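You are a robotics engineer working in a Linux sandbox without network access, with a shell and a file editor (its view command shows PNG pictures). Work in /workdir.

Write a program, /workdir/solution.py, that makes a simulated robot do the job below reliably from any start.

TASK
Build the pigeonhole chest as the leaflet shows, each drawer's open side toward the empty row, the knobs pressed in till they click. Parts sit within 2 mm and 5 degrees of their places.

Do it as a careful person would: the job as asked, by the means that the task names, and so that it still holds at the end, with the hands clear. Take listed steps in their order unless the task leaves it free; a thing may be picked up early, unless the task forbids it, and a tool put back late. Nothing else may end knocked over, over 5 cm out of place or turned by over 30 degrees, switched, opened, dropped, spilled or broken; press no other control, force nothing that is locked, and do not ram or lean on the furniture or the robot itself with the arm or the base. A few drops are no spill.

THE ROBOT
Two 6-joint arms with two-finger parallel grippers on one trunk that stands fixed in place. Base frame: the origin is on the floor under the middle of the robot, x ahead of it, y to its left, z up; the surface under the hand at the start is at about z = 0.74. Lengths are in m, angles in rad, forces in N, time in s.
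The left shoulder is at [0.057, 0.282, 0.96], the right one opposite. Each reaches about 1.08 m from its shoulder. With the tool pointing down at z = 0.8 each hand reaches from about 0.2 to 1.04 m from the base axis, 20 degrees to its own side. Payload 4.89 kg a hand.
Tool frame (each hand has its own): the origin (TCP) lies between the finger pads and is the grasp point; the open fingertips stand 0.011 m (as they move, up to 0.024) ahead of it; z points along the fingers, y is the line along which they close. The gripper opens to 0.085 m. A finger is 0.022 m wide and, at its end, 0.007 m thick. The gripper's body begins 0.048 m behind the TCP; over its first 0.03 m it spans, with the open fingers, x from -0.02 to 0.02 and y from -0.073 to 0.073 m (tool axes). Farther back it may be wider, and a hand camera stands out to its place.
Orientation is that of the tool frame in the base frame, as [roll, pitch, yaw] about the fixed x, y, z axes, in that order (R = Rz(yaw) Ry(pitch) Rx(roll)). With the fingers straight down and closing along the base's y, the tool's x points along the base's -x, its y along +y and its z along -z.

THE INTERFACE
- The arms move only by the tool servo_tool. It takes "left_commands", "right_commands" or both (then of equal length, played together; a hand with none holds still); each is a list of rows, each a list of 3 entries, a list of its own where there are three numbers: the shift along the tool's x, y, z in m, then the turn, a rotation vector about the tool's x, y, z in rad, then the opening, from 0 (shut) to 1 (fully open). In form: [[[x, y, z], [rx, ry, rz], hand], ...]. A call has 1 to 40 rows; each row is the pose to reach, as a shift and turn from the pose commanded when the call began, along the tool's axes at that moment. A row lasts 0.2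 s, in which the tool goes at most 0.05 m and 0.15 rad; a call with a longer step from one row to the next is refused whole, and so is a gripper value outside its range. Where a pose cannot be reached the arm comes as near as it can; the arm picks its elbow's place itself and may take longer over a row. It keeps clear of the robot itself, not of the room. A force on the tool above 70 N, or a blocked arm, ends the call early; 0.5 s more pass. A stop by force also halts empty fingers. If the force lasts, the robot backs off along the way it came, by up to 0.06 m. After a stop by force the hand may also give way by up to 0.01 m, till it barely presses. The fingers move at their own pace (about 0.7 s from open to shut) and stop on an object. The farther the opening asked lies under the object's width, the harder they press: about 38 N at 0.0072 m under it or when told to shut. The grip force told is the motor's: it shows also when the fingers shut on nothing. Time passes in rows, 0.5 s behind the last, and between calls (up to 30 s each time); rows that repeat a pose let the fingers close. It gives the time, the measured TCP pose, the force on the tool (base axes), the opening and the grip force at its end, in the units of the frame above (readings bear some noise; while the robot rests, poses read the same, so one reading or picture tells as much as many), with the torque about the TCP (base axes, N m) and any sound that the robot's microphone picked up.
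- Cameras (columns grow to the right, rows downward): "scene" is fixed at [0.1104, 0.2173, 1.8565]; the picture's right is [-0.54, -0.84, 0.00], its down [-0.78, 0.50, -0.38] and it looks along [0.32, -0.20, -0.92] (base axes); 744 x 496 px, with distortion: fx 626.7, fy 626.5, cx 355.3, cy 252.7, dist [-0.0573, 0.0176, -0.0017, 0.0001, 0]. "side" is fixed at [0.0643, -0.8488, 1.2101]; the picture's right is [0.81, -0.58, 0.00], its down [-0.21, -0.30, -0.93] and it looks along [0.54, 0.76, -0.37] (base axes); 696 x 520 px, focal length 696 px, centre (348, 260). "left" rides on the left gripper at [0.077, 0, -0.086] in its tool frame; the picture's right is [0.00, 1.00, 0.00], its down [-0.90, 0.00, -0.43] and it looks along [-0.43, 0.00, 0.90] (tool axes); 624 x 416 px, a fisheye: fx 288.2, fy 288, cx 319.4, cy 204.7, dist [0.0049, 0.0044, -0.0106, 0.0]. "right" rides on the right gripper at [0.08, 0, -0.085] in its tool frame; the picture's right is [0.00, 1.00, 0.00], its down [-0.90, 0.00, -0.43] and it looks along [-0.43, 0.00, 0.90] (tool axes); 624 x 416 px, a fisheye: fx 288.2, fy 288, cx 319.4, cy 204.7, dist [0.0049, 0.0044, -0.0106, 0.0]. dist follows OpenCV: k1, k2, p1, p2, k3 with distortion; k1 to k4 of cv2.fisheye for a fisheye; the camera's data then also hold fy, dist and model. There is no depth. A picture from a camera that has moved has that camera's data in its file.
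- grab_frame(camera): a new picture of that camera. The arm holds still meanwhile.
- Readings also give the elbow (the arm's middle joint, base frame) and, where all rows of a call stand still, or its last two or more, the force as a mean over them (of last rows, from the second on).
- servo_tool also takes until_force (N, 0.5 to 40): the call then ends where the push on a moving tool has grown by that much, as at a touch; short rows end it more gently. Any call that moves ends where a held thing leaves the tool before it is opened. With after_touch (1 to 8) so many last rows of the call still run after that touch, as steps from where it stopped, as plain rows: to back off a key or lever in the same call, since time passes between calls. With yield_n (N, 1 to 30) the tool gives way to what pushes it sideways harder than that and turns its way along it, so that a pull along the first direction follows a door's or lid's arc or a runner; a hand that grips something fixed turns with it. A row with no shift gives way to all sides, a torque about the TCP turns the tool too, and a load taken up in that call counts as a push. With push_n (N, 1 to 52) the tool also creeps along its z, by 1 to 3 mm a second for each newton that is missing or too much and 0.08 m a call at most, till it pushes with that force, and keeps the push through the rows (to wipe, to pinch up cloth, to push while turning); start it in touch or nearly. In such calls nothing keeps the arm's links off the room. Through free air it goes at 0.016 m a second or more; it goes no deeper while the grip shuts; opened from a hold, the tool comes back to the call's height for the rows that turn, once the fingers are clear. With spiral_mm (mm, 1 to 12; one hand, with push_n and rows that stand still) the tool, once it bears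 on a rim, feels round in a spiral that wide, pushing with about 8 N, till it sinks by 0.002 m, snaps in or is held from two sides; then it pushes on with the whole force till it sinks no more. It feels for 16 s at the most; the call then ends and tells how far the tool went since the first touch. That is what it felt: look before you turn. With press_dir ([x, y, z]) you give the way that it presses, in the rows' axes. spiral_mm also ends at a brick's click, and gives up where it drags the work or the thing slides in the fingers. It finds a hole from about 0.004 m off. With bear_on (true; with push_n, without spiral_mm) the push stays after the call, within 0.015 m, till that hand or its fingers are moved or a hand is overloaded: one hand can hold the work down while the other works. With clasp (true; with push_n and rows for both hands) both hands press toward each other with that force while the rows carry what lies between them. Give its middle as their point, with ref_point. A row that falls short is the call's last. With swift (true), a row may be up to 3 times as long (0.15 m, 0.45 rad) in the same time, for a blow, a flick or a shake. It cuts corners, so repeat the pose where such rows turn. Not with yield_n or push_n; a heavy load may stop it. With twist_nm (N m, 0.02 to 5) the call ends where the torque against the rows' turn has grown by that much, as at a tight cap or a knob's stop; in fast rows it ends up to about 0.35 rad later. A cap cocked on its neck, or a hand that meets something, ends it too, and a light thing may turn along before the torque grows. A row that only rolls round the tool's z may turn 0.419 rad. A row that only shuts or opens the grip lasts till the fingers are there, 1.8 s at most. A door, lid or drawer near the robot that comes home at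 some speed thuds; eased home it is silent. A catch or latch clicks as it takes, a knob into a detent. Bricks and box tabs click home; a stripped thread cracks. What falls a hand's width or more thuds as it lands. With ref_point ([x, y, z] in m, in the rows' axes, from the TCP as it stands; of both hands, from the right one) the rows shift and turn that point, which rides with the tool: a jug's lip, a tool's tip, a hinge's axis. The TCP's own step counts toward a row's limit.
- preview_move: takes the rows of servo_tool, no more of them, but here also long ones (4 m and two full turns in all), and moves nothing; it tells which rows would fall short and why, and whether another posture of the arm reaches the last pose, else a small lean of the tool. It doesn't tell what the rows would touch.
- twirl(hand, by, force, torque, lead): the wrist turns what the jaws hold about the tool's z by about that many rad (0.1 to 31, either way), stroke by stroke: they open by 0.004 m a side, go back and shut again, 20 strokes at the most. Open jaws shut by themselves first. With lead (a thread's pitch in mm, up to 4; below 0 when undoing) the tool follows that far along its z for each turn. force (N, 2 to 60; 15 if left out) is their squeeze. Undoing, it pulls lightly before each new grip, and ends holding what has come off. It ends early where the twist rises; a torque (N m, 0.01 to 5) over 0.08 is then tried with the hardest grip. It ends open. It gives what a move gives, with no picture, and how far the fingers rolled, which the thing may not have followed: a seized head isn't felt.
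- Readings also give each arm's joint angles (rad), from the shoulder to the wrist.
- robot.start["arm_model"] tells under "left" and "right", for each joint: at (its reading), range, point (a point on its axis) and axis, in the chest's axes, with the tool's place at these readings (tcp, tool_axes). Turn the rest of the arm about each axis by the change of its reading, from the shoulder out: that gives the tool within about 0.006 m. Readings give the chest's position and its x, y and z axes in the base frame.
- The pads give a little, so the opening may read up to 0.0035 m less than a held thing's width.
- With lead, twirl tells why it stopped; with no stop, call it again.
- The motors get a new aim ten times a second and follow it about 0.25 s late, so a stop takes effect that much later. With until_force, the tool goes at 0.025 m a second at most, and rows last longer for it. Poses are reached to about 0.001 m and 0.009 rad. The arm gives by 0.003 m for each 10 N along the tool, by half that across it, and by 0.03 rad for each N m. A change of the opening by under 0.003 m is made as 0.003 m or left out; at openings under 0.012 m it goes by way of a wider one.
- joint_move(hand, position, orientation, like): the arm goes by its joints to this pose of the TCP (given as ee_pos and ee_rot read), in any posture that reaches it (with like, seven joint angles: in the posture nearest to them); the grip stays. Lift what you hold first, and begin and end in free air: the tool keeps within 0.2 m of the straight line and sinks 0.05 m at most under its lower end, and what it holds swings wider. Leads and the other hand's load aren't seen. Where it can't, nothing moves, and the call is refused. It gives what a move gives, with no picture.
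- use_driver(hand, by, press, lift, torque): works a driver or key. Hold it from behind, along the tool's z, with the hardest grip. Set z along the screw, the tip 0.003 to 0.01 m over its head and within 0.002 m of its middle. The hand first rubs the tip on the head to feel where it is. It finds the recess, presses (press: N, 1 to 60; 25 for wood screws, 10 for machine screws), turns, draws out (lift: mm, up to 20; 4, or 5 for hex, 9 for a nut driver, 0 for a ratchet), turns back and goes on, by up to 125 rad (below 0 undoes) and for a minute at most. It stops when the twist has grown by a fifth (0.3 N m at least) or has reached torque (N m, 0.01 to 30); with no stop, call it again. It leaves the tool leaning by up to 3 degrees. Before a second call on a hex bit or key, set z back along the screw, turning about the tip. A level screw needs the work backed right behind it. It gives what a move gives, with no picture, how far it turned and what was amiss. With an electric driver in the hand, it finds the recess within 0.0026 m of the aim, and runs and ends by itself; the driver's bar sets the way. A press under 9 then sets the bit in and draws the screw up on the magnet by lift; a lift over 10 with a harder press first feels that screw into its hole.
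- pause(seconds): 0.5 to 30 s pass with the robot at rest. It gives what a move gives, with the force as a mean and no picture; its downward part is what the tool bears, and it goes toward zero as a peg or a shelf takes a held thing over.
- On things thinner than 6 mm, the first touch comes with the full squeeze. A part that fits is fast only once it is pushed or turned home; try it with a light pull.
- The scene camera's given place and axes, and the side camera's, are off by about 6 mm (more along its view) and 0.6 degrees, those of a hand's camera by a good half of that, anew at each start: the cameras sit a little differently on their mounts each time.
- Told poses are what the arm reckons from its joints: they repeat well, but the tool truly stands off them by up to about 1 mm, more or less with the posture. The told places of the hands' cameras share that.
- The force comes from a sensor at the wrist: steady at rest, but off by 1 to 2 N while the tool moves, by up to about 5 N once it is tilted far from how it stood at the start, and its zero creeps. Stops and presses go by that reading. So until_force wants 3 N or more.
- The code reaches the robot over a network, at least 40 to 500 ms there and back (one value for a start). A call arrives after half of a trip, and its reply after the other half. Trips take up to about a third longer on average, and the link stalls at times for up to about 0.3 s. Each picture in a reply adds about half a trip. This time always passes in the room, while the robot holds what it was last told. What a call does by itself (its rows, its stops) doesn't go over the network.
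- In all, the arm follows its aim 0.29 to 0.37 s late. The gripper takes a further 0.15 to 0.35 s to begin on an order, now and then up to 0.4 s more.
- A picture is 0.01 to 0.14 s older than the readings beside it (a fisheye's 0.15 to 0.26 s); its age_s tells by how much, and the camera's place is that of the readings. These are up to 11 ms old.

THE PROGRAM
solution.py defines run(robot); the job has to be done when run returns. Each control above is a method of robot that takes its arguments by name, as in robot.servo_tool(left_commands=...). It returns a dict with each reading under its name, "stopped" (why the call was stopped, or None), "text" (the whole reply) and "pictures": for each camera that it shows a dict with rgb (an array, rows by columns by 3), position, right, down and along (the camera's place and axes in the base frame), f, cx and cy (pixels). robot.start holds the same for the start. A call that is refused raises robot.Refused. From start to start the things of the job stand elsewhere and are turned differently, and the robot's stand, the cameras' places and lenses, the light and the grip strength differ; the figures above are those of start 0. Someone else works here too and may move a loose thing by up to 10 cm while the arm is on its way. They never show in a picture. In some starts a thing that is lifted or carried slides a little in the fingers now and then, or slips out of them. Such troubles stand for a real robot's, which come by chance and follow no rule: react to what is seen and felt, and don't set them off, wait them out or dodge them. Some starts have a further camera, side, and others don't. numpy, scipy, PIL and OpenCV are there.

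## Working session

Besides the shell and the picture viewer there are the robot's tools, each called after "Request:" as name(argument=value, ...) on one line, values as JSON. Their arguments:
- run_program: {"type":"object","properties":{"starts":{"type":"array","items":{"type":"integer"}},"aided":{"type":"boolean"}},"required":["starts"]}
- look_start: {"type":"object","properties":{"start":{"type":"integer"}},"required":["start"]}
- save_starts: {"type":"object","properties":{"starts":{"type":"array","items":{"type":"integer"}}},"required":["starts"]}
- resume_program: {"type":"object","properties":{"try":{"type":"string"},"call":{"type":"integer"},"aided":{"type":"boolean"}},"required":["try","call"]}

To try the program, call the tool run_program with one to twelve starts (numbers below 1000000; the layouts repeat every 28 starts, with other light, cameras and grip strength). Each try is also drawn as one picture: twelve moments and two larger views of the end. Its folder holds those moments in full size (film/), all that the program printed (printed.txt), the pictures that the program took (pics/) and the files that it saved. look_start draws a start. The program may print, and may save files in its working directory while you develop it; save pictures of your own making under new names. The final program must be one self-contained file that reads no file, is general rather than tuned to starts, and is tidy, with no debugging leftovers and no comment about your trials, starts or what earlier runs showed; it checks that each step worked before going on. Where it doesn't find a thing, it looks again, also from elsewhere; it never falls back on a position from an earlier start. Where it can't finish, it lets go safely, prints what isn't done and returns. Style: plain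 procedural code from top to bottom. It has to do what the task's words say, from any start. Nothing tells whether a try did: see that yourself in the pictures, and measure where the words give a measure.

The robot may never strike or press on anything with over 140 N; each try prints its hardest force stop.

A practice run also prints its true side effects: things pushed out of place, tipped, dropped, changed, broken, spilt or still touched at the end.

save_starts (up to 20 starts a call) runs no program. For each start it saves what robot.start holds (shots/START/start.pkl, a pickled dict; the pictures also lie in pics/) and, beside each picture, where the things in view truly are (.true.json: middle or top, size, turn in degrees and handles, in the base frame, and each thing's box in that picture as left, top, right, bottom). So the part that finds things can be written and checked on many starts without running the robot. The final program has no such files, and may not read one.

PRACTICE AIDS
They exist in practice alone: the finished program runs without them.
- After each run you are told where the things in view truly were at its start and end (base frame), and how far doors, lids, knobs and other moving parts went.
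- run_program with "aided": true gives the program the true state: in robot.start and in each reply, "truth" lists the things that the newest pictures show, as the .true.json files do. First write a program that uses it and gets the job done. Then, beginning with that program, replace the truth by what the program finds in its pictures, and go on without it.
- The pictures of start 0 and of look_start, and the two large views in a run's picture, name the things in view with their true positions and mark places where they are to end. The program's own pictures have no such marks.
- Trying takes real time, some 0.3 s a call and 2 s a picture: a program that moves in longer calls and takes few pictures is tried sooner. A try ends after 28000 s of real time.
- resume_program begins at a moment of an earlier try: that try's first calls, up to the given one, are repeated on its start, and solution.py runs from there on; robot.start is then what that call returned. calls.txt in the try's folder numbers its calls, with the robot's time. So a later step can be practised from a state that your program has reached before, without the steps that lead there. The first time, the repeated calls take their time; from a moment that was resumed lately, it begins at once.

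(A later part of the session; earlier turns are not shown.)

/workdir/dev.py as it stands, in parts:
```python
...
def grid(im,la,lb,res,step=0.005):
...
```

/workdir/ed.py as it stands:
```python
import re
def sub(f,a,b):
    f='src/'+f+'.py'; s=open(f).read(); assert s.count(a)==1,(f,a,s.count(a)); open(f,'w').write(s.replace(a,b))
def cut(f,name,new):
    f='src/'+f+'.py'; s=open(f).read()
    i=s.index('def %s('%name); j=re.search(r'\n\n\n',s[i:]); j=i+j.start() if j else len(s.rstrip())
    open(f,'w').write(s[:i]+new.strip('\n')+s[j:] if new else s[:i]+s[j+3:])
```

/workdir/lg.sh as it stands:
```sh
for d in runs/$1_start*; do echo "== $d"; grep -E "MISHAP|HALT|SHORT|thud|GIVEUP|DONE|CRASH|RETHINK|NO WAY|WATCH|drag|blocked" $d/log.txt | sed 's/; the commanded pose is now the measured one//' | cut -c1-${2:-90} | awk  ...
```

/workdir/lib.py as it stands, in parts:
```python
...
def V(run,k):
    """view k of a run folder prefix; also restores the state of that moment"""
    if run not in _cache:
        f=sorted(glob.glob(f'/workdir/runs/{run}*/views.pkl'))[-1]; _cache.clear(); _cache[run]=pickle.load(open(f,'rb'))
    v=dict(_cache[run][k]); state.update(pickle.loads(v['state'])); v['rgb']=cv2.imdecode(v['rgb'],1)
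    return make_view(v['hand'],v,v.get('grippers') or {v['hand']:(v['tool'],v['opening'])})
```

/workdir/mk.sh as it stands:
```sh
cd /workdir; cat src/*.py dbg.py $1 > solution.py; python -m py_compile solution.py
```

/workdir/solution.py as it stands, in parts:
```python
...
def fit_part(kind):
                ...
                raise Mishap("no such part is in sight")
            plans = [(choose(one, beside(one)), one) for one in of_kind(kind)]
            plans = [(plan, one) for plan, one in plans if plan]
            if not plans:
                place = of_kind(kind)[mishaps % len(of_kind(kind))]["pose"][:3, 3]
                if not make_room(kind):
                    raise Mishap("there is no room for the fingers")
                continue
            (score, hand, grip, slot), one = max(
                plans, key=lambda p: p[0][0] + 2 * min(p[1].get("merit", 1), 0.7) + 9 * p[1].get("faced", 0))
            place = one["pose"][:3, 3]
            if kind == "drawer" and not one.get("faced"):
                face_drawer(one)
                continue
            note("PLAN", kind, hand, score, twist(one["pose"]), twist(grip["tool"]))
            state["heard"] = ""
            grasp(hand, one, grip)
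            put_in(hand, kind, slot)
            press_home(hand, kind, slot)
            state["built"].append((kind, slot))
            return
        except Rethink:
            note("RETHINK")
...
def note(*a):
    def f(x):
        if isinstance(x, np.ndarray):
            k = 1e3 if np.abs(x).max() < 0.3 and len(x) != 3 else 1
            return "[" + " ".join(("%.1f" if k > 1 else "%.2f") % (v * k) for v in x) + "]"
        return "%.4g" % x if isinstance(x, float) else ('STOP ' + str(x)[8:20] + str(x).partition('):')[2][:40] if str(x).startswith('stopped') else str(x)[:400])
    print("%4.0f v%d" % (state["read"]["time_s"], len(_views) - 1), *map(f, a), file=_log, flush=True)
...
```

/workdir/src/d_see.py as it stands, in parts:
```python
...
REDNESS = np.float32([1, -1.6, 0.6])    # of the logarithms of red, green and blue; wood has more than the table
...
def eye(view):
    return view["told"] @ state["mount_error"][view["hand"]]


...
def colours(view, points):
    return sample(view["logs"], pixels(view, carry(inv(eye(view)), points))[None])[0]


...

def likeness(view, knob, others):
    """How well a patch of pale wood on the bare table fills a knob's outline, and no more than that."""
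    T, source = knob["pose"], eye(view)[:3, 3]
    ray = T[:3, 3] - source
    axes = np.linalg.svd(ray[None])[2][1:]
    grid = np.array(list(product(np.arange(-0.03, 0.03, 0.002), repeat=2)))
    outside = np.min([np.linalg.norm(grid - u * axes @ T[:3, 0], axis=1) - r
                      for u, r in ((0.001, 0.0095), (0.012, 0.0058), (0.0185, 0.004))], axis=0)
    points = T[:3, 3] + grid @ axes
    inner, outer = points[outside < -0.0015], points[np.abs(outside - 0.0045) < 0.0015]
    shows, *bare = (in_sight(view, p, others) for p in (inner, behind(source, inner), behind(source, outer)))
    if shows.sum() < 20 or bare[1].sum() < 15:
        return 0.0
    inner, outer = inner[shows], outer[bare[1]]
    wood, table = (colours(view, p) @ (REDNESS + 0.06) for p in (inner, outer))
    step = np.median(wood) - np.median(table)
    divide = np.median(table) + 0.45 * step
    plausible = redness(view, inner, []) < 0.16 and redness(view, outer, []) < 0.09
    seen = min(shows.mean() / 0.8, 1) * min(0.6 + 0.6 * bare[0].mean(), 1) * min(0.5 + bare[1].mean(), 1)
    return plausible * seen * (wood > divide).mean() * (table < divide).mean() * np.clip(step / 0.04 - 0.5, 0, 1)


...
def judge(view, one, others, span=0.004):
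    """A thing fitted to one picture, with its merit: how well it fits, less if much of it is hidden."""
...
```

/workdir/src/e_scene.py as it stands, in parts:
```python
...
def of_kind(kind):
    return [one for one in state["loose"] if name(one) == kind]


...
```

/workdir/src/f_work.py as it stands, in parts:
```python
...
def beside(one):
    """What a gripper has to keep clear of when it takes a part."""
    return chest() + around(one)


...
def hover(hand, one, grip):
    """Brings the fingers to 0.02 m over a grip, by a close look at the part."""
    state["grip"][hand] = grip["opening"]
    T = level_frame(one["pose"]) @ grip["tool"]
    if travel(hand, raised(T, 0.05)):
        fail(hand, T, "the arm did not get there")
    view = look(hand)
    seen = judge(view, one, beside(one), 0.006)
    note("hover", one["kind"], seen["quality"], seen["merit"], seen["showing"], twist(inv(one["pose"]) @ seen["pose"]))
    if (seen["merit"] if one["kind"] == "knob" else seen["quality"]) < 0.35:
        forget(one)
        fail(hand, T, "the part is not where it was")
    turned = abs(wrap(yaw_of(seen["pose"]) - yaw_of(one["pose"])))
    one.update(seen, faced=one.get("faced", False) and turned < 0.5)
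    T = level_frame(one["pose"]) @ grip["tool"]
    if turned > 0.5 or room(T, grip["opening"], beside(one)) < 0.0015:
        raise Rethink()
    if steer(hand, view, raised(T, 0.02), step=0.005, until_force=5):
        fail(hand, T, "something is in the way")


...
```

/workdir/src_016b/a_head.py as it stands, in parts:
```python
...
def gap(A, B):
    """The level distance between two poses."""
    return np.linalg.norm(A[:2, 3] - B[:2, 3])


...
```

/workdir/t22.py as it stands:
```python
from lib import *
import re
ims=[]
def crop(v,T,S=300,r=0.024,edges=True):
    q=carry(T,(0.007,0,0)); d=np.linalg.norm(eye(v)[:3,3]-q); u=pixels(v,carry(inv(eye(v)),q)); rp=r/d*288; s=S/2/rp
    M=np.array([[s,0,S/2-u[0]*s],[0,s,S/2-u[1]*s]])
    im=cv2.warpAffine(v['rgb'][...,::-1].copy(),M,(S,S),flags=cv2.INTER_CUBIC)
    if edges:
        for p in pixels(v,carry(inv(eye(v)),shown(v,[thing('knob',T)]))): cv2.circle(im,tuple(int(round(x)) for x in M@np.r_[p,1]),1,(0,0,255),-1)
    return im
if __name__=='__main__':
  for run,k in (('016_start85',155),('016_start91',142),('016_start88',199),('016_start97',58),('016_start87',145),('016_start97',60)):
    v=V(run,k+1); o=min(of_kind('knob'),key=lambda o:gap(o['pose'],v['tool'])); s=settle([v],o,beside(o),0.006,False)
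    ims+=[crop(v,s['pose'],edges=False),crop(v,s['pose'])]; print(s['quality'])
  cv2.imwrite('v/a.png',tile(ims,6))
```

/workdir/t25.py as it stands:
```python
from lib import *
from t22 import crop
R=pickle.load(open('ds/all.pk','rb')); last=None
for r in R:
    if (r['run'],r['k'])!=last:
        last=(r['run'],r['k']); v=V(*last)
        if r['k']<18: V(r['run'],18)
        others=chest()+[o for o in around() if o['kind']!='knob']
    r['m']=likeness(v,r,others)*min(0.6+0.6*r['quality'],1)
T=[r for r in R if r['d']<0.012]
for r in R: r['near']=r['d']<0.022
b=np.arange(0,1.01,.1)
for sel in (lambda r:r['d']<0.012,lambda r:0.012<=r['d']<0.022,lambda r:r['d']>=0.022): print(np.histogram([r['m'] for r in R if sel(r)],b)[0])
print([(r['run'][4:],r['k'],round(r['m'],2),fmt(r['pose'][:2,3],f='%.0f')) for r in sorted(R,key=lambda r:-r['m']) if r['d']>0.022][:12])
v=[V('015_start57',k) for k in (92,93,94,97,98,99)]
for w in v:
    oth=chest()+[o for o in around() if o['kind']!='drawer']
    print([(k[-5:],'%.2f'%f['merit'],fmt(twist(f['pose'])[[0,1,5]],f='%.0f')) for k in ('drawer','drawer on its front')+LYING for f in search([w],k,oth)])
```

```bash
cd /workdir && sh lg.sh 021 120 | head -120
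```

```text
== runs/021_start121
 393 v52 MISHAP the part is not where it was
1589 v186 DONE
== runs/021_start126
 560 v61 WATCH 0.04 0
 560 v61 SHORT ["right hand out of reach, approached as far as the arm can: row 27 (row 27: the arm would meet the robot
 782 v91 HALT  stopped in row 11 (right hand): the held thing left the tool
 782 v91 SOUND ['heard: thud']
 785 v91 MISHAP the part slipped out of the fingers
 959 v112 MISHAP the part is not where it was
1764 v193 DONE
== runs/021_start127
 546 v65 MISHAP the part is not where it was
     (+4)
1752 v195 MISHAP something is in the way
1966 v218 MISHAP the part is not where it was
     (+1)
2161 v236 DONE
== runs/021_start130
1299 v161 MISHAP the part is not where it was
1353 v165 RETHINK
1427 v170 MISHAP the knob has turned in the fingers
1679 v191 MISHAP no such part is in sight
1716 v193 RETHINK
1831 v202 DONE
== runs/021_start131
 478 v55 MISHAP the fingers did not close on the part
 490 v58 drag right [-0.00 -0.00 0.03 -2.22 2.22 0.00] [0.0 -25.0 0.0 -0.0 0.0 -0.0]
1765 v187 DONE
== runs/021_start132
 973 v124 HALT  stopped in row 4 (left hand): the held thing left the tool
 974 v124 MISHAP the part slipped out of the fingers
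1039 v130 MISHAP the knob has turned in the fingers
1302 v160 MISHAP the part is not where it was
1773 v201 DONE
== runs/021_start134
1076 v123 RETHINK
     (+1)
1631 v171 DONE
== runs/021_start135
 471 v54 drag left [-0.00 -0.00 0.03 -2.22 2.22 0.00] [-0.0 -40.0 0.0 0.0 0.0 0.0]
1587 v173 DONE
== runs/021_start136
1361 v156 RETHINK
     (+1)
1496 v167 HALT  stopped in row 25 (left hand): the held thing left the tool
1502 v167 MISHAP the part slipped out of the fingers
1502 v167 SOUND ['heard: thud, thud']
1573 v178 MISHAP no such part is in sight
1651 v187 MISHAP there is no room for the fingers
     (+20)
3892 v418 GIVEUP a knob could not be fitted
== runs/021_start137
 450 v53 WATCH 0.04 0
 649 v77 MISHAP the part is not where it was
1578 v180 DONE
== runs/021_start138
1464 v175 DONE
== runs/021_start139
 562 v67 MISHAP the part is not where it was
1454 v163 RETHINK
1702 v187 DONE
```

```bash
cd /workdir && cat > t31.py <<'E'
from lib import *
import re
rows=[]
for d in sorted(glob.glob('runs/021_start*')+glob.glob('runs/018_start*')):
    run=d[5:]
    for l in open(d+'/log.txt'):
        m=re.match(r'\s*\d+ v(\d+) hover knob (\S+) (\S+) (\S+)',l)
        if not m: continue
        k=int(m[1]); 
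        if float(m[3])>0.6: continue
        v=V(run,k); one=min(of_kind('knob'),key=lambda o:gap(o['pose'],v['tool'])); s=judge(v,one,beside(one),0.006)
        T=s['pose']; src=eye(v)[:3,3]
        ray=T[:3,3]-src; axes=np.linalg.svd(ray[None])[2][1:]; grid=np.array(list(product(np.arange(-0.03,0.03,0.002),repeat=2)))
        outside=np.min([np.linalg.norm(grid-u*axes@T[:3,0],axis=1)-r for u,r in ((0.001,0.0095),(0.012,0.0058),(0.0185,0.004))],axis=0)
        P=T[:3,3]+grid@axes; inner,outer=P[outside<-0.0015],P[np.abs(outside-0.0045)<0.0015]
        a,b=(np.median(np.exp(colours(v,p))-4,0) for p in (inner,outer))
        w,t=(colours(v,p)@(REDNESS+0.06) for p in (inner,outer))
        print(run,k,'q %.2f m %.2f show %.2f'%(s['quality'],s['merit'],s['showing']),a.round(),b.round(),'step %.3f'%(np.median(w)-np.median(t)))
E
python t31.py
```

```text
018_start118 210 q 0.10 m 0.33 show 1.00 [246. 228. 194.] [215. 218. 192.] step 0.055
018_start121 180 q 0.43 m 0.49 show 0.72 [219. 206. 169.] [117. 126. 101.] step 0.202
018_start121 191 q 0.09 m 0.00 show 1.00 [ 98. 109.  88.] [138. 150. 122.] step -0.077
018_start126 169 q 0.30 m 0.58 show 1.00 [211. 173. 134.] [152. 155. 147.] step 0.119
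018_start126 193 q 0.53 m 0.55 show 1.00 [214. 183. 153.] [127. 128. 125.] step 0.155
018_start127 149 q 0.52 m 0.18 show 1.00 [254. 252. 189.] [198. 200. 158.] step 0.036
018_start127 153 q 0.66 m 0.12 show 1.00 [254. 254. 200.] [216. 217. 174.] step 0.033
018_start127 161 q 0.65 m 0.56 show 1.00 [254. 253. 181.] [188. 188. 149.] step 0.058
018_start127 173 q 0.65 m 0.60 show 1.00 [255. 254. 214.] [210. 213. 171.] step 0.084
018_start127 191 q 0.56 m 0.59 show 1.00 [254. 254. 213.] [202. 207. 170.] step 0.070
018_start128 174 q 0.58 m 0.58 show 1.00 [177. 139.  88.] [102. 105.  82.] step 0.192
018_start129 158 q 0.64 m 0.60 show 1.00 [182. 154. 110.] [89. 92. 75.] step 0.211
018_start129 176 q 0.52 m 0.55 show 1.00 [161. 118.  70.] [121. 116.  85.] step 0.151
018_start130 167 q 0.31 m 0.53 show 0.58 [108.  82.  60.] [90. 73. 59.] step 0.069
018_start130 178 q 0.19 m 0.40 show 1.00 [195. 184. 150.] [162. 167. 149.] step 0.086
018_start130 180 q 0.49 m 0.58 show 1.00 [223. 212. 173.] [174. 187. 165.] step 0.116
021_start121 147 q 0.60 m 0.54 show 1.00 [166. 139.  88.] [112. 121.  99.] step 0.136
021_start126 156 q 0.39 m 0.59 show 1.00 [178. 145. 116.] [123. 125. 118.] step 0.137
021_start126 163 q 0.59 m 0.59 show 1.00 [206. 178. 157.] [139. 141. 132.] step 0.150
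021_start127 151 q 0.54 m 0.27 show 1.00 [254. 250. 187.] [193. 194. 155.] step 0.041
021_start127 164 q 0.56 m 0.11 show 1.00 [254. 247. 177.] [194. 194. 155.] step 0.030
021_start127 170 q 0.56 m 0.00 show 1.00 [254. 253. 168.] [186. 189. 149.] step 0.007
021_start127 174 q 0.52 m 0.00 show 1.00 [254. 253. 169.] [185. 188. 148.] step 0.011
021_start127 188 q 0.56 m 0.57 show 1.00 [254. 254. 212.] [206. 210. 171.] step 0.072
021_start127 218 q 0.62 m 0.22 show 1.00 [254. 254. 205.] [223. 224. 179.] step 0.040
021_start127 222 q 0.59 m 0.00 show 1.00 [254. 245. 171.] [196. 197. 159.] step 0.016
021_start127 228 q 0.57 m 0.56 show 1.00 [253. 227. 146.] [167. 172. 139.] step 0.077
021_start130 161 q 0.35 m 0.22 show 0.53 [111.  83.  62.] [111.  84.  64.] step 0.064
021_start130 166 q 0.20 m 0.49 show 0.94 [137. 105.  61.] [81. 75. 56.] step 0.096
021_start130 168 q 0.39 m 0.43 show 1.00 [252. 232. 165.] [203. 209. 167.] step 0.061
021_start131 148 q 0.52 m 0.52 show 1.00 [204. 171. 118.] [161. 176. 161.] step 0.058
021_start132 128 q 0.23 m 0.48 show 1.00 [213. 197. 156.] [159. 168. 143.] step 0.117
021_start132 147 q 0.52 m 0.52 show 1.00 [159. 132.  91.] [ 98. 107.  93.] step 0.175
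021_start132 160 q 0.60 m 0.22 show 1.00 [208. 166. 106.] [215. 211. 173.] step 0.021
021_start135 152 q 0.69 m 0.59 show 1.00 [138. 111.  75.] [79. 82. 67.] step 0.184
```

```bash
cd /workdir && for f in runs/0{12,13,14,15,16,17,18,19,20,21}_start*/log.txt; do awk -v f=$f '/PLAN|relocate/{p=$3" "$4" "$5} /slipped out/{print f, $1, p} /DONE|GIVEUP|CRASH/{e=$3} END{}' $f; done 2>/dev/null; ls -d runs/* | wc -l; ls -d runs/0{12,13,14,15,16,17,18,19,20,21}_start* | wc -l; df -h . | tail -1; nproc
```

```text
runs/014_start3/log.txt 456 PLAN strip right
runs/015_start57/log.txt 693 PLAN drawer right
runs/016_start105/log.txt 511 PLAN drawer left
runs/016_start88/log.txt 1743 PLAN knob left
runs/016_start89/log.txt 593 PLAN drawer right
runs/016_start89/log.txt 700 PLAN drawer right
runs/016_start94/log.txt 485 PLAN strip right
runs/021_start126/log.txt 785 PLAN drawer right
runs/021_start132/log.txt 974 PLAN knob left
runs/021_start136/log.txt 1502 relocate knob left
62
43
/dev/vda        252G  8.2G   73G  11% /
2
```

```bash
cd /workdir && cp -r src src_021 && python - <<'E'
from ed import *
sub('d_see','''    wood, table = (colours(view, p) @ (REDNESS + 0.06) for p in (inner, outer))
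''','''    wood, table = (woodiness(colours(view, p)) for p in (inner, outer))
''')
sub('d_see','''def likeness(view''','''def woodiness(logs):
    """Pale wood is redder and brighter than the table; an overexposed red reads less than it is."""
    return logs @ (REDNESS + 0.06) + 0.06 * (logs[:, 0] > np.log(255))


def likeness(view''')
sub('f_work','''    if (seen["merit"] if one["kind"] == "knob" else seen["quality"]) < 0.35:
''','''    if seen["merit"] < 0.35 and seen["quality"] < (0.5 if one["kind"] == "knob" else 0.35):
''')
E
python t31.py | awk '$1~/127|132/'; python t25.py 2>&1 | head -5
```

```text
018_start127 149 q 0.52 m 0.81 show 1.00 [254. 252. 189.] [198. 200. 158.] step 0.036
018_start127 153 q 0.66 m 0.75 show 1.00 [254. 254. 200.] [216. 217. 174.] step 0.033
018_start127 161 q 0.65 m 0.84 show 1.00 [254. 253. 181.] [188. 188. 149.] step 0.058
018_start127 173 q 0.65 m 0.76 show 1.00 [255. 254. 214.] [210. 213. 171.] step 0.084
018_start127 191 q 0.56 m 0.79 show 1.00 [254. 254. 213.] [202. 207. 170.] step 0.070
021_start127 151 q 0.54 m 0.87 show 1.00 [254. 250. 187.] [193. 194. 155.] step 0.041
021_start127 164 q 0.56 m 0.85 show 1.00 [254. 247. 177.] [194. 194. 155.] step 0.030
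021_start127 170 q 0.56 m 0.53 show 1.00 [254. 253. 168.] [186. 189. 149.] step 0.007
021_start127 174 q 0.52 m 0.52 show 1.00 [254. 253. 169.] [185. 188. 148.] step 0.011
021_start127 188 q 0.56 m 0.71 show 1.00 [254. 254. 212.] [206. 210. 171.] step 0.072
021_start127 218 q 0.62 m 0.64 show 1.00 [254. 254. 205.] [223. 224. 179.] step 0.040
021_start127 222 q 0.59 m 0.90 show 1.00 [254. 245. 171.] [196. 197. 159.] step 0.016
021_start127 228 q 0.57 m 0.70 show 1.00 [253. 227. 146.] [167. 172. 139.] step 0.077
021_start132 128 q 0.23 m 0.48 show 1.00 [213. 197. 156.] [159. 168. 143.] step 0.117
021_start132 147 q 0.52 m 0.52 show 1.00 [159. 132.  91.] [ 98. 107.  93.] step 0.175
021_start132 160 q 0.60 m 0.29 show 1.00 [208. 166. 106.] [215. 211. 173.] step 0.021
[ 9  6  5  7 16 18 33 64 76 67]
[31  6  4 12 22 14  3  0  0  0]
[930   2   3   4   7   0   0   0   0   0]
[('start105', 166, np.float64(0.48), '895 206'), ('start105', 134, np.float64(0.44), '491 -388'), ('start88', 127, np.float64(0.43), '957 -254'), ('start88', 131, np.float64(0.43), '954 150'), ('start97', 1, np.float64(0.42), '586 93'), ('start97', 72, np.float64(0.42), '587 96'), ('start105', 167, np.float64(0.41), '1105 204'), ('start88', 165, np.float64(0.39), '957 -254'), ('start105', 134, np.float64(0.39), '492 -410'), ('start88', 165, np.float64(0.36), '971 -253'), ('start85', 158, np.float64(0.36), '1055 154'), ('start105', 134, np.float64(0.29), '491 -432')]
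[('rawer', '0.48', '698 -198 -975'), (' back', '0.67', '707 -213 -987'), (' side', '0.62', '703 -210 -988')]
```

```bash
cd /workdir && cat > mkfinal.py <<'E'
import glob,re,py_compile,sys
src=''.join(open(f).read() for f in sorted(glob.glob('src/*.py')))
out=[l for l in src.split('\n') if not re.match(r'\s*(if .*: )?note\(',l)]
text='\n'.join(out).rstrip('\n')+'\n'
assert 'note(' not in text
name=sys.argv[1] if len(sys.argv)>1 else 'solution.py'
open(name,'w').write(text); py_compile.compile(name,doraise=True)
print(len(out),'lines; longest',max(map(len,out)))
E
python - <<'E'
from ed import *
sub('g_fit','''            (score, hand, grip, slot), one = max(''','''            (_, hand, grip, slot), one = max(''')
sub('g_fit','''note("PLAN", kind, hand, score, twist''','''note("PLAN", kind, hand, twist''')
E
python mkfinal.py final.py; python -m pyflakes final.py 2>&1 | head; awk 'length>120' final.py | wc -l; sh mk.sh
```

```text
1602 lines; longest 135
python3.13: No module named pyflakes
15
```

Request:
run_program(starts=[140,141,142,143,144,145,146,147,148,149,150,151])

```text
start 140: the program ran to its end; ended at 1685 s after 665 calls; force stops 0; side effects: none; picture: runs/022_start140/film.png
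truly, at the start (base frame, m): pigeonhole case middle [0.596, 0.059, 0.782], turned -89.0 degrees; slotted shelf middle [0.56, 0.32, 0.781], turned -90.0 degrees; slotted shelf middle [0.6, 0.32, 0.781], turned -90.0 degrees; slotted upright middle [0.64, 0.32, 0.781], turned -90.0 degrees; slotted upright middle [0.68, 0.32, 0.781], turned -90.0 degrees; small drawer middle [0.636, -0.28, 0.775], turned -167.0 degrees; small drawer middle [0.547, -0.129, 0.775], turned -122.0 degrees; small drawer middle [0.445, -0.123, 0.775], turned -35.0 degrees; small drawer middle [0.673, -0.124, 0.775], turned 108.0 degrees; small drawer middle [0.537, -0.316, 0.775], turned -178.0 degrees; small drawer middle [0.717, -0.413, 0.775], turned 95.0 degrees; edge strip middle [0.45, 0.085, 0.745], turned -96.0 degrees; edge strip middle [0.441, -0.3, 0.745], turned -89.0 degrees; maple knob middle [0.384, 0.161, 0.75], turned -52.0 degrees; maple knob middle [0.509, 0.426, 0.75], turned -63.0 degrees; maple knob middle [0.396, 0.217, 0.75], turned -83.0 degrees
truly, at the end (base frame, m): pigeonhole case middle [0.596, 0.057, 0.782], turned -90.0 degrees; slotted shelf middle [0.624, 0.057, 0.781], turned 90.0 degrees; slotted shelf middle [0.568, 0.057, 0.781], turned 90.0 degrees; slotted upright middle [0.596, 0.026, 0.781], turned -180.0 degrees; slotted upright middle [0.596, 0.088, 0.781], turned -180.0 degrees; small drawer middle [0.596, 0.057, 0.781], turned -90.0 degrees; small drawer middle [0.652, 0.119, 0.781], turned -90.0 degrees; small drawer middle [0.652, 0.057, 0.781], turned -90.0 degrees; small drawer middle [0.596, 0.119, 0.781], turned -90.0 degrees; small drawer middle [0.597, -0.005, 0.781], turned -90.0 degrees; small drawer middle [0.653, -0.005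, 0.781], turned -90.0 degrees; edge strip middle [0.507, 0.056, 0.821], turned -90.0 degrees; edge strip middle [0.687, 0.057, 0.821], turned -90.0 degrees; maple knob middle [0.596, 0.119, 0.823], turned -147.0 degrees; maple knob middle [0.652, 0.057, 0.823], turned 137.0 degrees; maple knob middle [0.596, 0.057, 0.823], turned 137.0 degrees

start 141: the program ran to its end; ended at 1503 s after 601 calls; force stops 0; side effects: none; picture: runs/022_start141/film.png
truly, at the start (base frame, m): pigeonhole case middle [0.675, -0.05, 0.782], turned -90.0 degrees; slotted shelf middle [0.66, 0.22, 0.781], turned -90.0 degrees; slotted shelf middle [0.7, 0.22, 0.781], turned -90.0 degrees; slotted upright middle [0.74, 0.22, 0.781], turned -90.0 degrees; slotted upright middle [0.78, 0.22, 0.781], turned -90.0 degrees; small drawer middle [0.587, -0.239, 0.775], turned 32.0 degrees; small drawer middle [0.578, -0.374, 0.775], turned 86.0 degrees; small drawer middle [0.63, -0.484, 0.775], turned -141.0 degrees; small drawer middle [0.697, -0.389, 0.775], turned -11.0 degrees; small drawer middle [0.745, -0.506, 0.775], turned -17.0 degrees; small drawer middle [0.745, -0.235, 0.775], turned -82.0 degrees; edge strip middle [0.458, 0.084, 0.745], turned 88.0 degrees; edge strip middle [0.501, -0.281, 0.745], turned -82.0 degrees; maple knob middle [0.617, 0.192, 0.75], turned 124.0 degrees; maple knob middle [0.522, -0.132, 0.75], turned 3.0 degrees; maple knob middle [0.54, 0.099, 0.75], turned 35.0 degrees
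truly, at the end (base frame, m): pigeonhole case middle [0.675, -0.05, 0.782], turned -90.0 degrees; slotted shelf middle [0.703, -0.05, 0.781], turned -90.0 degrees; slotted shelf middle [0.646, -0.05, 0.781], turned -90.0 degrees; slotted upright middle [0.675, -0.081, 0.781], turned 0.0 degrees; slotted upright middle [0.675, -0.019, 0.781], turned 0.0 degrees; small drawer middle [0.675, 0.012, 0.781], turned -90.0 degrees; small drawer middle [0.731, 0.012, 0.781], turned -90.0 degrees; small drawer middle [0.731, -0.05, 0.781], turned -90.0 degrees; small drawer middle [0.675, -0.049, 0.781], turned -90.0 degrees; small drawer middle [0.674, -0.112, 0.781], turned -90.0 degrees; small drawer middle [0.73, -0.112, 0.781], turned -90.0 degrees; edge strip middle [0.765, -0.05, 0.821], turned 90.0 degrees; edge strip middle [0.585, -0.05, 0.821], turned -90.0 degrees; maple knob middle [0.674, -0.112, 0.823], turned 104.0 degrees; maple knob middle [0.73, -0.112, 0.823], turned 134.0 degrees; maple knob middle [0.731, -0.05, 0.823], turned 138.0 degrees

start 142: the program ran to its end; ended at 1624 s after 620 calls; force stops 0; side effects: none; picture: runs/022_start142/film.png
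truly, at the start (base frame, m): pigeonhole case middle [0.525, 0.05, 0.782], turned -90.0 degrees; slotted shelf middle [0.51, 0.32, 0.781], turned -90.0 degrees; slotted shelf middle [0.55, 0.32, 0.781], turned -90.0 degrees; slotted upright middle [0.59, 0.32, 0.781], turned -90.0 degrees; slotted upright middle [0.63, 0.32, 0.781], turned -90.0 degrees; small drawer middle [0.65, -0.246, 0.775], turned 164.0 degrees; small drawer middle [0.361, -0.047, 0.775], turned -13.0 degrees; small drawer middle [0.492, -0.412, 0.775], turned -134.0 degrees; small drawer middle [0.538, -0.133, 0.775], turned 158.0 degrees; small drawer middle [0.432, -0.186, 0.775], turned -90.0 degrees; small drawer middle [0.651, -0.434, 0.775], turned 159.0 degrees; edge strip middle [0.379, 0.128, 0.745], turned -100.0 degrees; edge strip middle [0.387, -0.362, 0.745], turned -72.0 degrees; maple knob middle [0.459, 0.497, 0.75], turned -163.0 degrees; maple knob middle [0.583, 0.44, 0.75], turned 5.0 degrees; maple knob middle [0.35, 0.33, 0.75], turned 40.0 degrees
truly, at the end (base frame, m): pigeonhole case middle [0.525, 0.05, 0.782], turned -90.0 degrees; slotted shelf middle [0.553, 0.05, 0.781], turned 90.0 degrees; slotted shelf middle [0.497, 0.05, 0.781], turned 90.0 degrees; slotted upright middle [0.525, 0.019, 0.781], turned 180.0 degrees; slotted upright middle [0.525, 0.081, 0.781], turned 180.0 degrees; small drawer middle [0.525, 0.112, 0.781], turned -90.0 degrees; small drawer middle [0.525, -0.012, 0.781], turned -90.0 degrees; small drawer middle [0.581, 0.05, 0.781], turned -90.0 degrees; small drawer middle [0.582, -0.012, 0.781], turned -90.0 degrees; small drawer middle [0.581, 0.112, 0.781], turned -90.0 degrees; small drawer middle [0.525, 0.05, 0.781],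 turned -90.0 degrees; edge strip middle [0.435, 0.05, 0.821], turned -90.0 degrees; edge strip middle [0.616, 0.049, 0.821], turned 90.0 degrees; maple knob middle [0.582, -0.012, 0.823], turned 133.0 degrees; maple knob middle [0.525, 0.05, 0.823], turned 146.0 degrees; maple knob middle [0.525, -0.012, 0.823], turned 101.0 degrees

start 143: the program ran to its end; ended at 1657 s after 633 calls; force stops 0; side effects: none; picture: runs/022_start143/film.png
truly, at the start (base frame, m): pigeonhole case middle [0.675, -0.05, 0.782], turned -90.0 degrees; slotted shelf middle [0.66, 0.22, 0.781], turned -90.0 degrees; slotted shelf middle [0.7, 0.22, 0.781], turned -90.0 degrees; slotted upright middle [0.74, 0.22, 0.781], turned -90.0 degrees; slotted upright middle [0.78, 0.22, 0.781], turned -90.0 degrees; small drawer middle [0.785, -0.296, 0.775], turned 88.0 degrees; small drawer middle [0.611, -0.328, 0.775], turned -6.0 degrees; small drawer middle [0.59, -0.535, 0.775], turned 96.0 degrees; small drawer middle [0.884, -0.412, 0.775], turned -39.0 degrees; small drawer middle [0.637, -0.43, 0.775], turned 122.0 degrees; small drawer middle [0.686, -0.55, 0.775], turned -10.0 degrees; edge strip middle [0.54, -0.049, 0.745], turned -94.0 degrees; edge strip middle [0.642, -0.222, 0.745], turned -3.0 degrees; maple knob middle [0.488, -0.052, 0.75], turned 87.0 degrees; maple knob middle [0.772, 0.086, 0.75], turned 162.0 degrees; maple knob middle [0.649, 0.094, 0.75], turned 80.0 degrees
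truly, at the end (base frame, m): pigeonhole case middle [0.675, -0.051, 0.782], turned -90.0 degrees; slotted shelf middle [0.703, -0.051, 0.781], turned -90.0 degrees; slotted shelf middle [0.646, -0.051, 0.781], turned -90.0 degrees; slotted upright middle [0.675, -0.082, 0.781], turned 0.0 degrees; slotted upright middle [0.675, -0.019, 0.781], turned 0.0 degrees; small drawer middle [0.674, 0.012, 0.781], turned -90.0 degrees; small drawer middle [0.675, -0.05, 0.781], turned -90.0 degrees; small drawer middle [0.731, 0.011, 0.781], turned -90.0 degrees; small drawer middle [0.674, -0.112, 0.781], turned -90.0 degrees; small drawer middle [0.731, -0.051, 0.781], turned -90.0 degrees; small drawer middle [0.731, -0.113, 0.781], turned -90.0 degrees; edge strip middle [0.585, -0.051, 0.821], turned -90.0 degrees; edge strip middle [0.765, -0.051, 0.821], turned 90.0 degrees; maple knob middle [0.731, -0.051, 0.823], turned 137.0 degrees; maple knob middle [0.675, -0.05, 0.823], turned 105.0 degrees; maple knob middle [0.674, 0.012, 0.823], turned 147.0 degrees

start 144: the program ran to its end; ended at 1607 s after 614 calls; force stops 0; side effects: none; picture: runs/022_start144/film.png
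truly, at the start (base frame, m): pigeonhole case middle [0.601, -0.026, 0.782], turned -173.0 degrees; slotted shelf middle [0.56, 0.22, 0.781], turned -90.0 degrees; slotted shelf middle [0.6, 0.22, 0.781], turned -90.0 degrees; slotted upright middle [0.64, 0.22, 0.781], turned -90.0 degrees; slotted upright middle [0.68, 0.22, 0.781], turned -90.0 degrees; small drawer middle [0.435, -0.227, 0.775], turned -134.0 degrees; small drawer middle [0.439, -0.401, 0.775], turned 155.0 degrees; small drawer middle [0.556, -0.308, 0.775], turned -93.0 degrees; small drawer middle [0.673, -0.192, 0.775], turned 124.0 degrees; small drawer middle [0.722, -0.344, 0.775], turned 40.0 degrees; small drawer middle [0.591, -0.408, 0.775], turned 137.0 degrees; edge strip middle [0.445, -0.024, 0.745], turned -97.0 degrees; edge strip middle [0.477, -0.5, 0.745], turned -2.0 degrees; maple knob middle [0.418, 0.305, 0.753], turned 101.0 degrees; maple knob middle [0.427, 0.389, 0.75], turned 138.0 degrees; maple knob middle [0.526, 0.129, 0.75], turned 77.0 degrees
truly, at the end (base frame, m): pigeonhole case middle [0.601, -0.026, 0.782], turned -173.0 degrees; slotted shelf middle [0.605, -0.053, 0.781], turned -173.0 degrees; slotted shelf middle [0.598, 0.002, 0.781], turned -173.0 degrees; slotted upright middle [0.571, -0.03, 0.781], turned -83.0 degrees; slotted upright middle [0.633, -0.022, 0.781], turned -83.0 degrees; small drawer middle [0.608, -0.081, 0.781], turned -173.0 degrees; small drawer middle [0.539, -0.034, 0.781], turned -173.0 degrees; small drawer middle [0.67, -0.074, 0.781], turned -173.0 degrees; small drawer middle [0.547, -0.089, 0.781], turned -173.0 degrees; small drawer middle [0.663, -0.018, 0.781], turned -173.0 degrees; small drawer middle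 [0.602, -0.025, 0.781], turned -173.0 degrees; edge strip middle [0.59, 0.064, 0.821], turned -173.0 degrees; edge strip middle [0.613, -0.116, 0.821], turned 7.0 degrees; maple knob middle [0.602, -0.025, 0.823], turned 154.0 degrees; maple knob middle [0.67, -0.074, 0.823], turned 146.0 degrees; maple knob middle [0.539, -0.034, 0.823], turned -93.0 degrees

start 145: the program ran to its end; ended at 1811 s after 712 calls; force stops 0; side effects: none; picture: runs/022_start145/film.png
truly, at the start (base frame, m): pigeonhole case middle [0.568, 0.058, 0.782], turned -90.0 degrees; slotted shelf middle [0.56, 0.32, 0.781], turned -90.0 degrees; slotted shelf middle [0.6, 0.32, 0.781], turned -90.0 degrees; slotted upright middle [0.64, 0.32, 0.781], turned -90.0 degrees; slotted upright middle [0.68, 0.32, 0.781], turned -90.0 degrees; small drawer middle [0.613, -0.16, 0.775], turned -161.0 degrees; small drawer middle [0.445, -0.455, 0.775], turned -75.0 degrees; small drawer middle [0.494, -0.153, 0.775], turned -98.0 degrees; small drawer middle [0.544, -0.267, 0.775], turned -146.0 degrees; small drawer middle [0.733, -0.234, 0.775], turned -33.0 degrees; small drawer middle [0.596, -0.37, 0.775], turned -151.0 degrees; edge strip middle [0.362, 0.077, 0.745], turned -86.0 degrees; edge strip middle [0.411, -0.158, 0.745], turned -74.0 degrees; maple knob middle [0.434, 0.162, 0.75], turned 98.0 degrees; maple knob middle [0.639, 0.205, 0.75], turned 125.0 degrees; maple knob middle [0.423, 0.006, 0.75], turned -37.0 degrees
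truly, at the end (base frame, m): pigeonhole case middle [0.568, 0.056, 0.782], turned -90.0 degrees; slotted shelf middle [0.596, 0.056, 0.781], turned 90.0 degrees; slotted shelf middle [0.54, 0.056, 0.781], turned 90.0 degrees; slotted upright middle [0.568, 0.025, 0.781], turned -180.0 degrees; slotted upright middle [0.568, 0.087, 0.781], turned -180.0 degrees; small drawer middle [0.568, 0.118, 0.781], turned -90.0 degrees; small drawer middle [0.568, -0.006, 0.781], turned -90.0 degrees; small drawer middle [0.624, 0.118, 0.781], turned -90.0 degrees; small drawer middle [0.624, -0.006, 0.781], turned -90.0 degrees; small drawer middle [0.568, 0.057, 0.781], turned -90.0 degrees; small drawer middle [0.624, 0.056, 0.781], turned -90.0 degrees; edge strip middle [0.659, 0.056, 0.821], turned -90.0 degrees; edge strip middle [0.478, 0.056, 0.821], turned -90.0 degrees; maple knob middle [0.568, 0.057, 0.823], turned -107.0 degrees; maple knob middle [0.568, -0.006, 0.823], turned 126.0 degrees; maple knob middle [0.624, 0.056, 0.823], turned -134.0 degrees

start 146: the program ran to its end; ended at 1798 s after 670 calls; force stops 0; side effects: none; picture: runs/022_start146/film.png
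truly, at the start (base frame, m): pigeonhole case middle [0.575, 0.0, 0.782], turned -90.0 degrees; slotted shelf middle [0.56, 0.27, 0.781], turned -90.0 degrees; slotted shelf middle [0.6, 0.27, 0.781], turned -90.0 degrees; slotted upright middle [0.64, 0.27, 0.781], turned -90.0 degrees; slotted upright middle [0.68, 0.27, 0.781], turned -90.0 degrees; small drawer middle [0.556, -0.202, 0.775], turned -145.0 degrees; small drawer middle [0.694, -0.402, 0.775], turned -162.0 degrees; small drawer middle [0.595, -0.292, 0.775], turned 42.0 degrees; small drawer middle [0.493, -0.302, 0.775], turned -111.0 degrees; small drawer middle [0.496, -0.434, 0.775], turned -153.0 degrees; small drawer middle [0.677, -0.168, 0.775], turned -12.0 degrees; edge strip middle [0.378, -0.185, 0.745], turned 82.0 degrees; edge strip middle [0.432, -0.353, 0.745], turned 91.0 degrees; maple knob middle [0.663, 0.142, 0.75], turned 10.0 degrees; maple knob middle [0.44, 0.366, 0.75], turned -145.0 degrees; maple knob middle [0.426, 0.415, 0.75], turned -109.0 degrees
truly, at the end (base frame, m): pigeonhole case middle [0.575, 0.0, 0.782], turned -90.0 degrees; slotted shelf middle [0.603, 0.0, 0.781], turned -90.0 degrees; slotted shelf middle [0.546, 0.0, 0.781], turned -90.0 degrees; slotted upright middle [0.575, -0.031, 0.781], turned 0.0 degrees; slotted upright middle [0.575, 0.031, 0.781], turned 0.0 degrees; small drawer middle [0.574, 0.061, 0.781], turned -90.0 degrees; small drawer middle [0.575, 0.0, 0.781], turned -90.0 degrees; small drawer middle [0.63, -0.062, 0.781], turned -90.0 degrees; small drawer middle [0.63, 0.063, 0.781], turned -90.0 degrees; small drawer middle [0.63, 0.0, 0.781], turned -90.0 degrees; small drawer middle [0.574, -0.061, 0.781], turned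 -90.0 degrees; edge strip middle [0.665, 0.0, 0.821], turned 90.0 degrees; edge strip middle [0.484, 0.0, 0.821], turned -90.0 degrees; maple knob middle [0.574, 0.061, 0.823], turned 120.0 degrees; maple knob middle [0.63, 0.063, 0.823], turned 138.0 degrees; maple knob middle [0.63, -0.062, 0.823], turned 134.0 degrees

start 147: the program ran to its end; ended at 1654 s after 600 calls; force stops 0; side effects: none; picture: runs/022_start147/film.png
truly, at the start (base frame, m): pigeonhole case middle [0.734, 0.058, 0.782], turned -177.0 degrees; slotted shelf middle [0.71, 0.32, 0.781], turned -90.0 degrees; slotted shelf middle [0.75, 0.32, 0.781], turned -90.0 degrees; slotted upright middle [0.79, 0.32, 0.781], turned -90.0 degrees; slotted upright middle [0.83, 0.32, 0.781], turned -90.0 degrees; small drawer middle [0.686, -0.141, 0.775], turned -54.0 degrees; small drawer middle [0.836, -0.139, 0.775], turned 76.0 degrees; small drawer middle [0.947, -0.207, 0.775], turned -103.0 degrees; small drawer middle [0.699, -0.421, 0.775], turned -149.0 degrees; small drawer middle [0.779, -0.274, 0.775], turned -151.0 degrees; small drawer middle [0.797, -0.453, 0.775], turned -19.0 degrees; edge strip middle [0.555, 0.052, 0.745], turned -99.0 degrees; edge strip middle [0.587, -0.231, 0.745], turned -77.0 degrees; maple knob middle [0.536, 0.192, 0.75], turned 98.0 degrees; maple knob middle [0.675, 0.199, 0.75], turned 26.0 degrees; maple knob middle [0.585, 0.197, 0.75], turned 1.0 degrees
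truly, at the end (base frame, m): pigeonhole case middle [0.733, 0.057, 0.782], turned -177.0 degrees; slotted shelf middle [0.734, 0.03, 0.781], turned -177.0 degrees; slotted shelf middle [0.731, 0.086, 0.781], turned -177.0 degrees; slotted upright middle [0.702, 0.056, 0.781], turned 93.0 degrees; slotted upright middle [0.764, 0.059, 0.781], turned 93.0 degrees; small drawer middle [0.797, 0.005, 0.781], turned -177.0 degrees; small drawer middle [0.673, -0.001, 0.781], turned -177.0 degrees; small drawer middle [0.671, 0.055, 0.781], turned -177.0 degrees; small drawer middle [0.736, 0.002, 0.781], turned -177.0 degrees; small drawer middle [0.795, 0.06, 0.781], turned -178.0 degrees; small drawer middle [0.733, 0.058, 0.781], turned -177.0 degrees; edge strip middle [0.728, 0.147, 0.821], turned 3.0 degrees; edge strip middle [0.737, -0.033, 0.821], turned 3.0 degrees; maple knob middle [0.736, 0.002, 0.823], turned 138.0 degrees; maple knob middle [0.673, -0.001, 0.823], turned 148.0 degrees; maple knob middle [0.795, 0.06, 0.823], turned -127.0 degrees

start 148: the program ran to its end; ended at 1672 s after 621 calls; force stops 0; side effects: none; picture: runs/022_start148/film.png
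truly, at the start (base frame, m): pigeonhole case middle [0.583, 0.093, 0.782], turned -90.0 degrees; slotted shelf middle [0.56, 0.37, 0.781], turned -90.0 degrees; slotted shelf middle [0.6, 0.37, 0.781], turned -90.0 degrees; slotted upright middle [0.64, 0.37, 0.781], turned -90.0 degrees; slotted upright middle [0.68, 0.37, 0.781], turned -90.0 degrees; small drawer middle [0.752, -0.258, 0.775], turned 18.0 degrees; small drawer middle [0.49, -0.069, 0.775], turned 170.0 degrees; small drawer middle [0.707, -0.161, 0.775], turned -23.0 degrees; small drawer middle [0.604, -0.064, 0.775], turned 160.0 degrees; small drawer middle [0.536, -0.158, 0.775], turned -173.0 degrees; small drawer middle [0.746, -0.366, 0.775], turned -171.0 degrees; edge strip middle [0.442, 0.165, 0.745], turned -89.0 degrees; edge strip middle [0.46, -0.309, 0.745], turned -52.0 degrees; maple knob middle [0.49, 0.536, 0.75], turned 20.0 degrees; maple knob middle [0.604, 0.539, 0.75], turned 163.0 degrees; maple knob middle [0.523, 0.262, 0.75], turned -107.0 degrees
truly, at the end (base frame, m): pigeonhole case middle [0.583, 0.093, 0.782], turned -90.0 degrees; slotted shelf middle [0.611, 0.093, 0.781], turned 90.0 degrees; slotted shelf middle [0.555, 0.093, 0.781], turned 90.0 degrees; slotted upright middle [0.583, 0.062, 0.781], turned 180.0 degrees; slotted upright middle [0.583, 0.124, 0.781], turned 180.0 degrees; small drawer middle [0.583, 0.031, 0.781], turned -90.0 degrees; small drawer middle [0.639, 0.093, 0.781], turned -90.0 degrees; small drawer middle [0.583, 0.155, 0.781], turned -90.0 degrees; small drawer middle [0.639, 0.031, 0.781], turned -90.0 degrees; small drawer middle [0.639, 0.155, 0.781], turned -90.0 degrees; small drawer middle [0.583, 0.093, 0.781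], turned -90.0 degrees; edge strip middle [0.493, 0.093, 0.821], turned -90.0 degrees; edge strip middle [0.673, 0.093, 0.821], turned 90.0 degrees; maple knob middle [0.583, 0.031, 0.823], turned 138.0 degrees; maple knob middle [0.639, 0.155, 0.823], turned 133.0 degrees; maple knob middle [0.639, 0.031, 0.823], turned 133.0 degrees

start 149: the program ran to its end; ended at 1804 s after 636 calls; force stops 0; side effects: none; picture: runs/022_start149/film.png
truly, at the start (base frame, m): pigeonhole case middle [0.69, -0.081, 0.782], turned -83.0 degrees; slotted shelf middle [0.66, 0.17, 0.781], turned -90.0 degrees; slotted shelf middle [0.7, 0.17, 0.781], turned -90.0 degrees; slotted upright middle [0.74, 0.17, 0.781], turned -90.0 degrees; slotted upright middle [0.78, 0.17, 0.781], turned -90.0 degrees; small drawer middle [0.799, -0.417, 0.775], turned -94.0 degrees; small drawer middle [0.56, -0.548, 0.775], turned 135.0 degrees; small drawer middle [0.765, -0.623, 0.775], turned 143.0 degrees; small drawer middle [0.668, -0.272, 0.775], turned 12.0 degrees; small drawer middle [0.677, -0.421, 0.775], turned -105.0 degrees; small drawer middle [0.561, -0.252, 0.775], turned 89.0 degrees; edge strip middle [0.531, -0.039, 0.745], turned -78.0 degrees; edge strip middle [0.488, -0.326, 0.745], turned -96.0 degrees; maple knob middle [0.679, 0.344, 0.75], turned 120.0 degrees; maple knob middle [0.609, 0.068, 0.75], turned 3.0 degrees; maple knob middle [0.54, 0.348, 0.75], turned -32.0 degrees
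truly, at the end (base frame, m): pigeonhole case middle [0.691, -0.082, 0.782], turned -83.0 degrees; slotted shelf middle [0.718, -0.078, 0.781], turned -83.0 degrees; slotted shelf middle [0.662, -0.085, 0.781], turned -83.0 degrees; slotted upright middle [0.694, -0.113, 0.781], turned 7.0 degrees; slotted upright middle [0.687, -0.051, 0.781], turned 7.0 degrees; small drawer middle [0.754, -0.137, 0.781], turned -83.0 degrees; small drawer middle [0.682, -0.02, 0.781], turned -83.0 degrees; small drawer middle [0.698, -0.144, 0.781], turned -83.0 degrees; small drawer middle [0.69, -0.081, 0.781], turned -83.0 degrees; small drawer middle [0.746, -0.075, 0.781], turned -83.0 degrees; small drawer middle [0.739, -0.014, 0.781], turned -83.0 degrees; edge strip middle [0.601, -0.093, 0.821], turned -83.0 degrees; edge strip middle [0.78, -0.071, 0.821], turned -83.0 degrees; maple knob middle [0.754, -0.137, 0.823], turned 145.0 degrees; maple knob middle [0.69, -0.081, 0.823], turned 124.0 degrees; maple knob middle [0.746, -0.075, 0.823], turned 140.0 degrees

start 150: the program ran to its end; ended at 1719 s after 631 calls; force stops 0; side effects: none; picture: runs/022_start150/film.png
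truly, at the start (base frame, m): pigeonhole case middle [0.676, 0.07, 0.782], turned -93.0 degrees; slotted shelf middle [0.66, 0.37, 0.781], turned -90.0 degrees; slotted shelf middle [0.7, 0.37, 0.781], turned -90.0 degrees; slotted upright middle [0.74, 0.37, 0.781], turned -90.0 degrees; slotted upright middle [0.78, 0.37, 0.781], turned -90.0 degrees; small drawer middle [0.664, -0.108, 0.775], turned -76.0 degrees; small drawer middle [0.861, -0.205, 0.775], turned -18.0 degrees; small drawer middle [0.708, -0.248, 0.775], turned 9.0 degrees; small drawer middle [0.85, -0.287, 0.775], turned -64.0 degrees; small drawer middle [0.588, -0.224, 0.775], turned 91.0 degrees; small drawer middle [0.757, -0.378, 0.775], turned -33.0 degrees; edge strip middle [0.502, 0.1, 0.745], turned -116.0 degrees; edge strip middle [0.505, -0.259, 0.745], turned -73.0 degrees; maple knob middle [0.832, 0.366, 0.75], turned 96.0 degrees; maple knob middle [0.612, 0.259, 0.75], turned 154.0 degrees; maple knob middle [0.521, 0.466, 0.75], turned 156.0 degrees
truly, at the end (base frame, m): pigeonhole case middle [0.676, 0.069, 0.782], turned -93.0 degrees; slotted shelf middle [0.704, 0.068, 0.781], turned 87.0 degrees; slotted shelf middle [0.648, 0.071, 0.781], turned 87.0 degrees; slotted upright middle [0.674, 0.039, 0.781], turned 177.0 degrees; slotted upright middle [0.677, 0.101, 0.781], turned 177.0 degrees; small drawer middle [0.729, 0.005, 0.781], turned -93.0 degrees; small drawer middle [0.673, 0.008, 0.781], turned -93.0 degrees; small drawer middle [0.675, 0.069, 0.781], turned -93.0 degrees; small drawer middle [0.732, 0.067, 0.781], turned -93.0 degrees; small drawer middle [0.735, 0.128, 0.781], turned -93.0 degrees; small drawer middle [0.679, 0.131, 0.781],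 turned -93.0 degrees; edge strip middle [0.766, 0.065, 0.821], turned -93.0 degrees; edge strip middle [0.586, 0.074, 0.821], turned 87.0 degrees; maple knob middle [0.673, 0.008, 0.823], turned 116.0 degrees; maple knob middle [0.679, 0.131, 0.823], turned 166.0 degrees; maple knob middle [0.735, 0.128, 0.823], turned 9.0 degrees

start 151: the program ran to its end; ended at 1561 s after 596 calls; force stops 0; side effects: none; picture: runs/022_start151/film.png
truly, at the start (base frame, m): pigeonhole case middle [0.71, -0.019, 0.782], turned -96.0 degrees; slotted shelf middle [0.66, 0.27, 0.781], turned -90.0 degrees; slotted shelf middle [0.7, 0.27, 0.781], turned -90.0 degrees; slotted upright middle [0.74, 0.27, 0.781], turned -90.0 degrees; slotted upright middle [0.78, 0.27, 0.781], turned -90.0 degrees; small drawer middle [0.786, -0.245, 0.775], turned 157.0 degrees; small drawer middle [0.559, -0.189, 0.775], turned -80.0 degrees; small drawer middle [0.623, -0.431, 0.775], turned -76.0 degrees; small drawer middle [0.687, -0.198, 0.775], turned 73.0 degrees; small drawer middle [0.854, -0.409, 0.775], turned -144.0 degrees; small drawer middle [0.589, -0.343, 0.775], turned -119.0 degrees; edge strip middle [0.486, -0.002, 0.745], turned -92.0 degrees; edge strip middle [0.492, -0.408, 0.745], turned 102.0 degrees; maple knob middle [0.743, 0.419, 0.75], turned 62.0 degrees; maple knob middle [0.497, 0.144, 0.75], turned 8.0 degrees; maple knob middle [0.64, 0.14, 0.75], turned -157.0 degrees
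truly, at the end (base frame, m): pigeonhole case middle [0.71, -0.019, 0.782], turned -96.0 degrees; slotted shelf middle [0.737, -0.022, 0.781], turned -96.0 degrees; slotted shelf middle [0.682, -0.016, 0.781], turned -96.0 degrees; slotted upright middle [0.706, -0.05, 0.781], turned -6.0 degrees; slotted upright middle [0.713, 0.011, 0.781], turned -6.0 degrees; small drawer middle [0.703, -0.081, 0.781], turned -96.0 degrees; small drawer middle [0.773, 0.036, 0.781], turned -96.0 degrees; small drawer middle [0.759, -0.088, 0.781], turned -96.0 degrees; small drawer middle [0.717, 0.042, 0.781], turned -96.0 degrees; small drawer middle [0.71, -0.02, 0.781], turned -96.0 degrees; small drawer middle [0.766, -0.026, 0.781], turned -96.0 degrees; edge strip middle [0.8, -0.029, 0.821], turned -96.0 degrees; edge strip middle [0.621, -0.009, 0.821], turned -96.0 degrees; maple knob middle [0.759, -0.088, 0.823], turned 130.0 degrees; maple knob middle [0.766, -0.026, 0.823], turned 133.0 degrees; maple knob middle [0.717, 0.042, 0.823], turned 134.0 degrees
```

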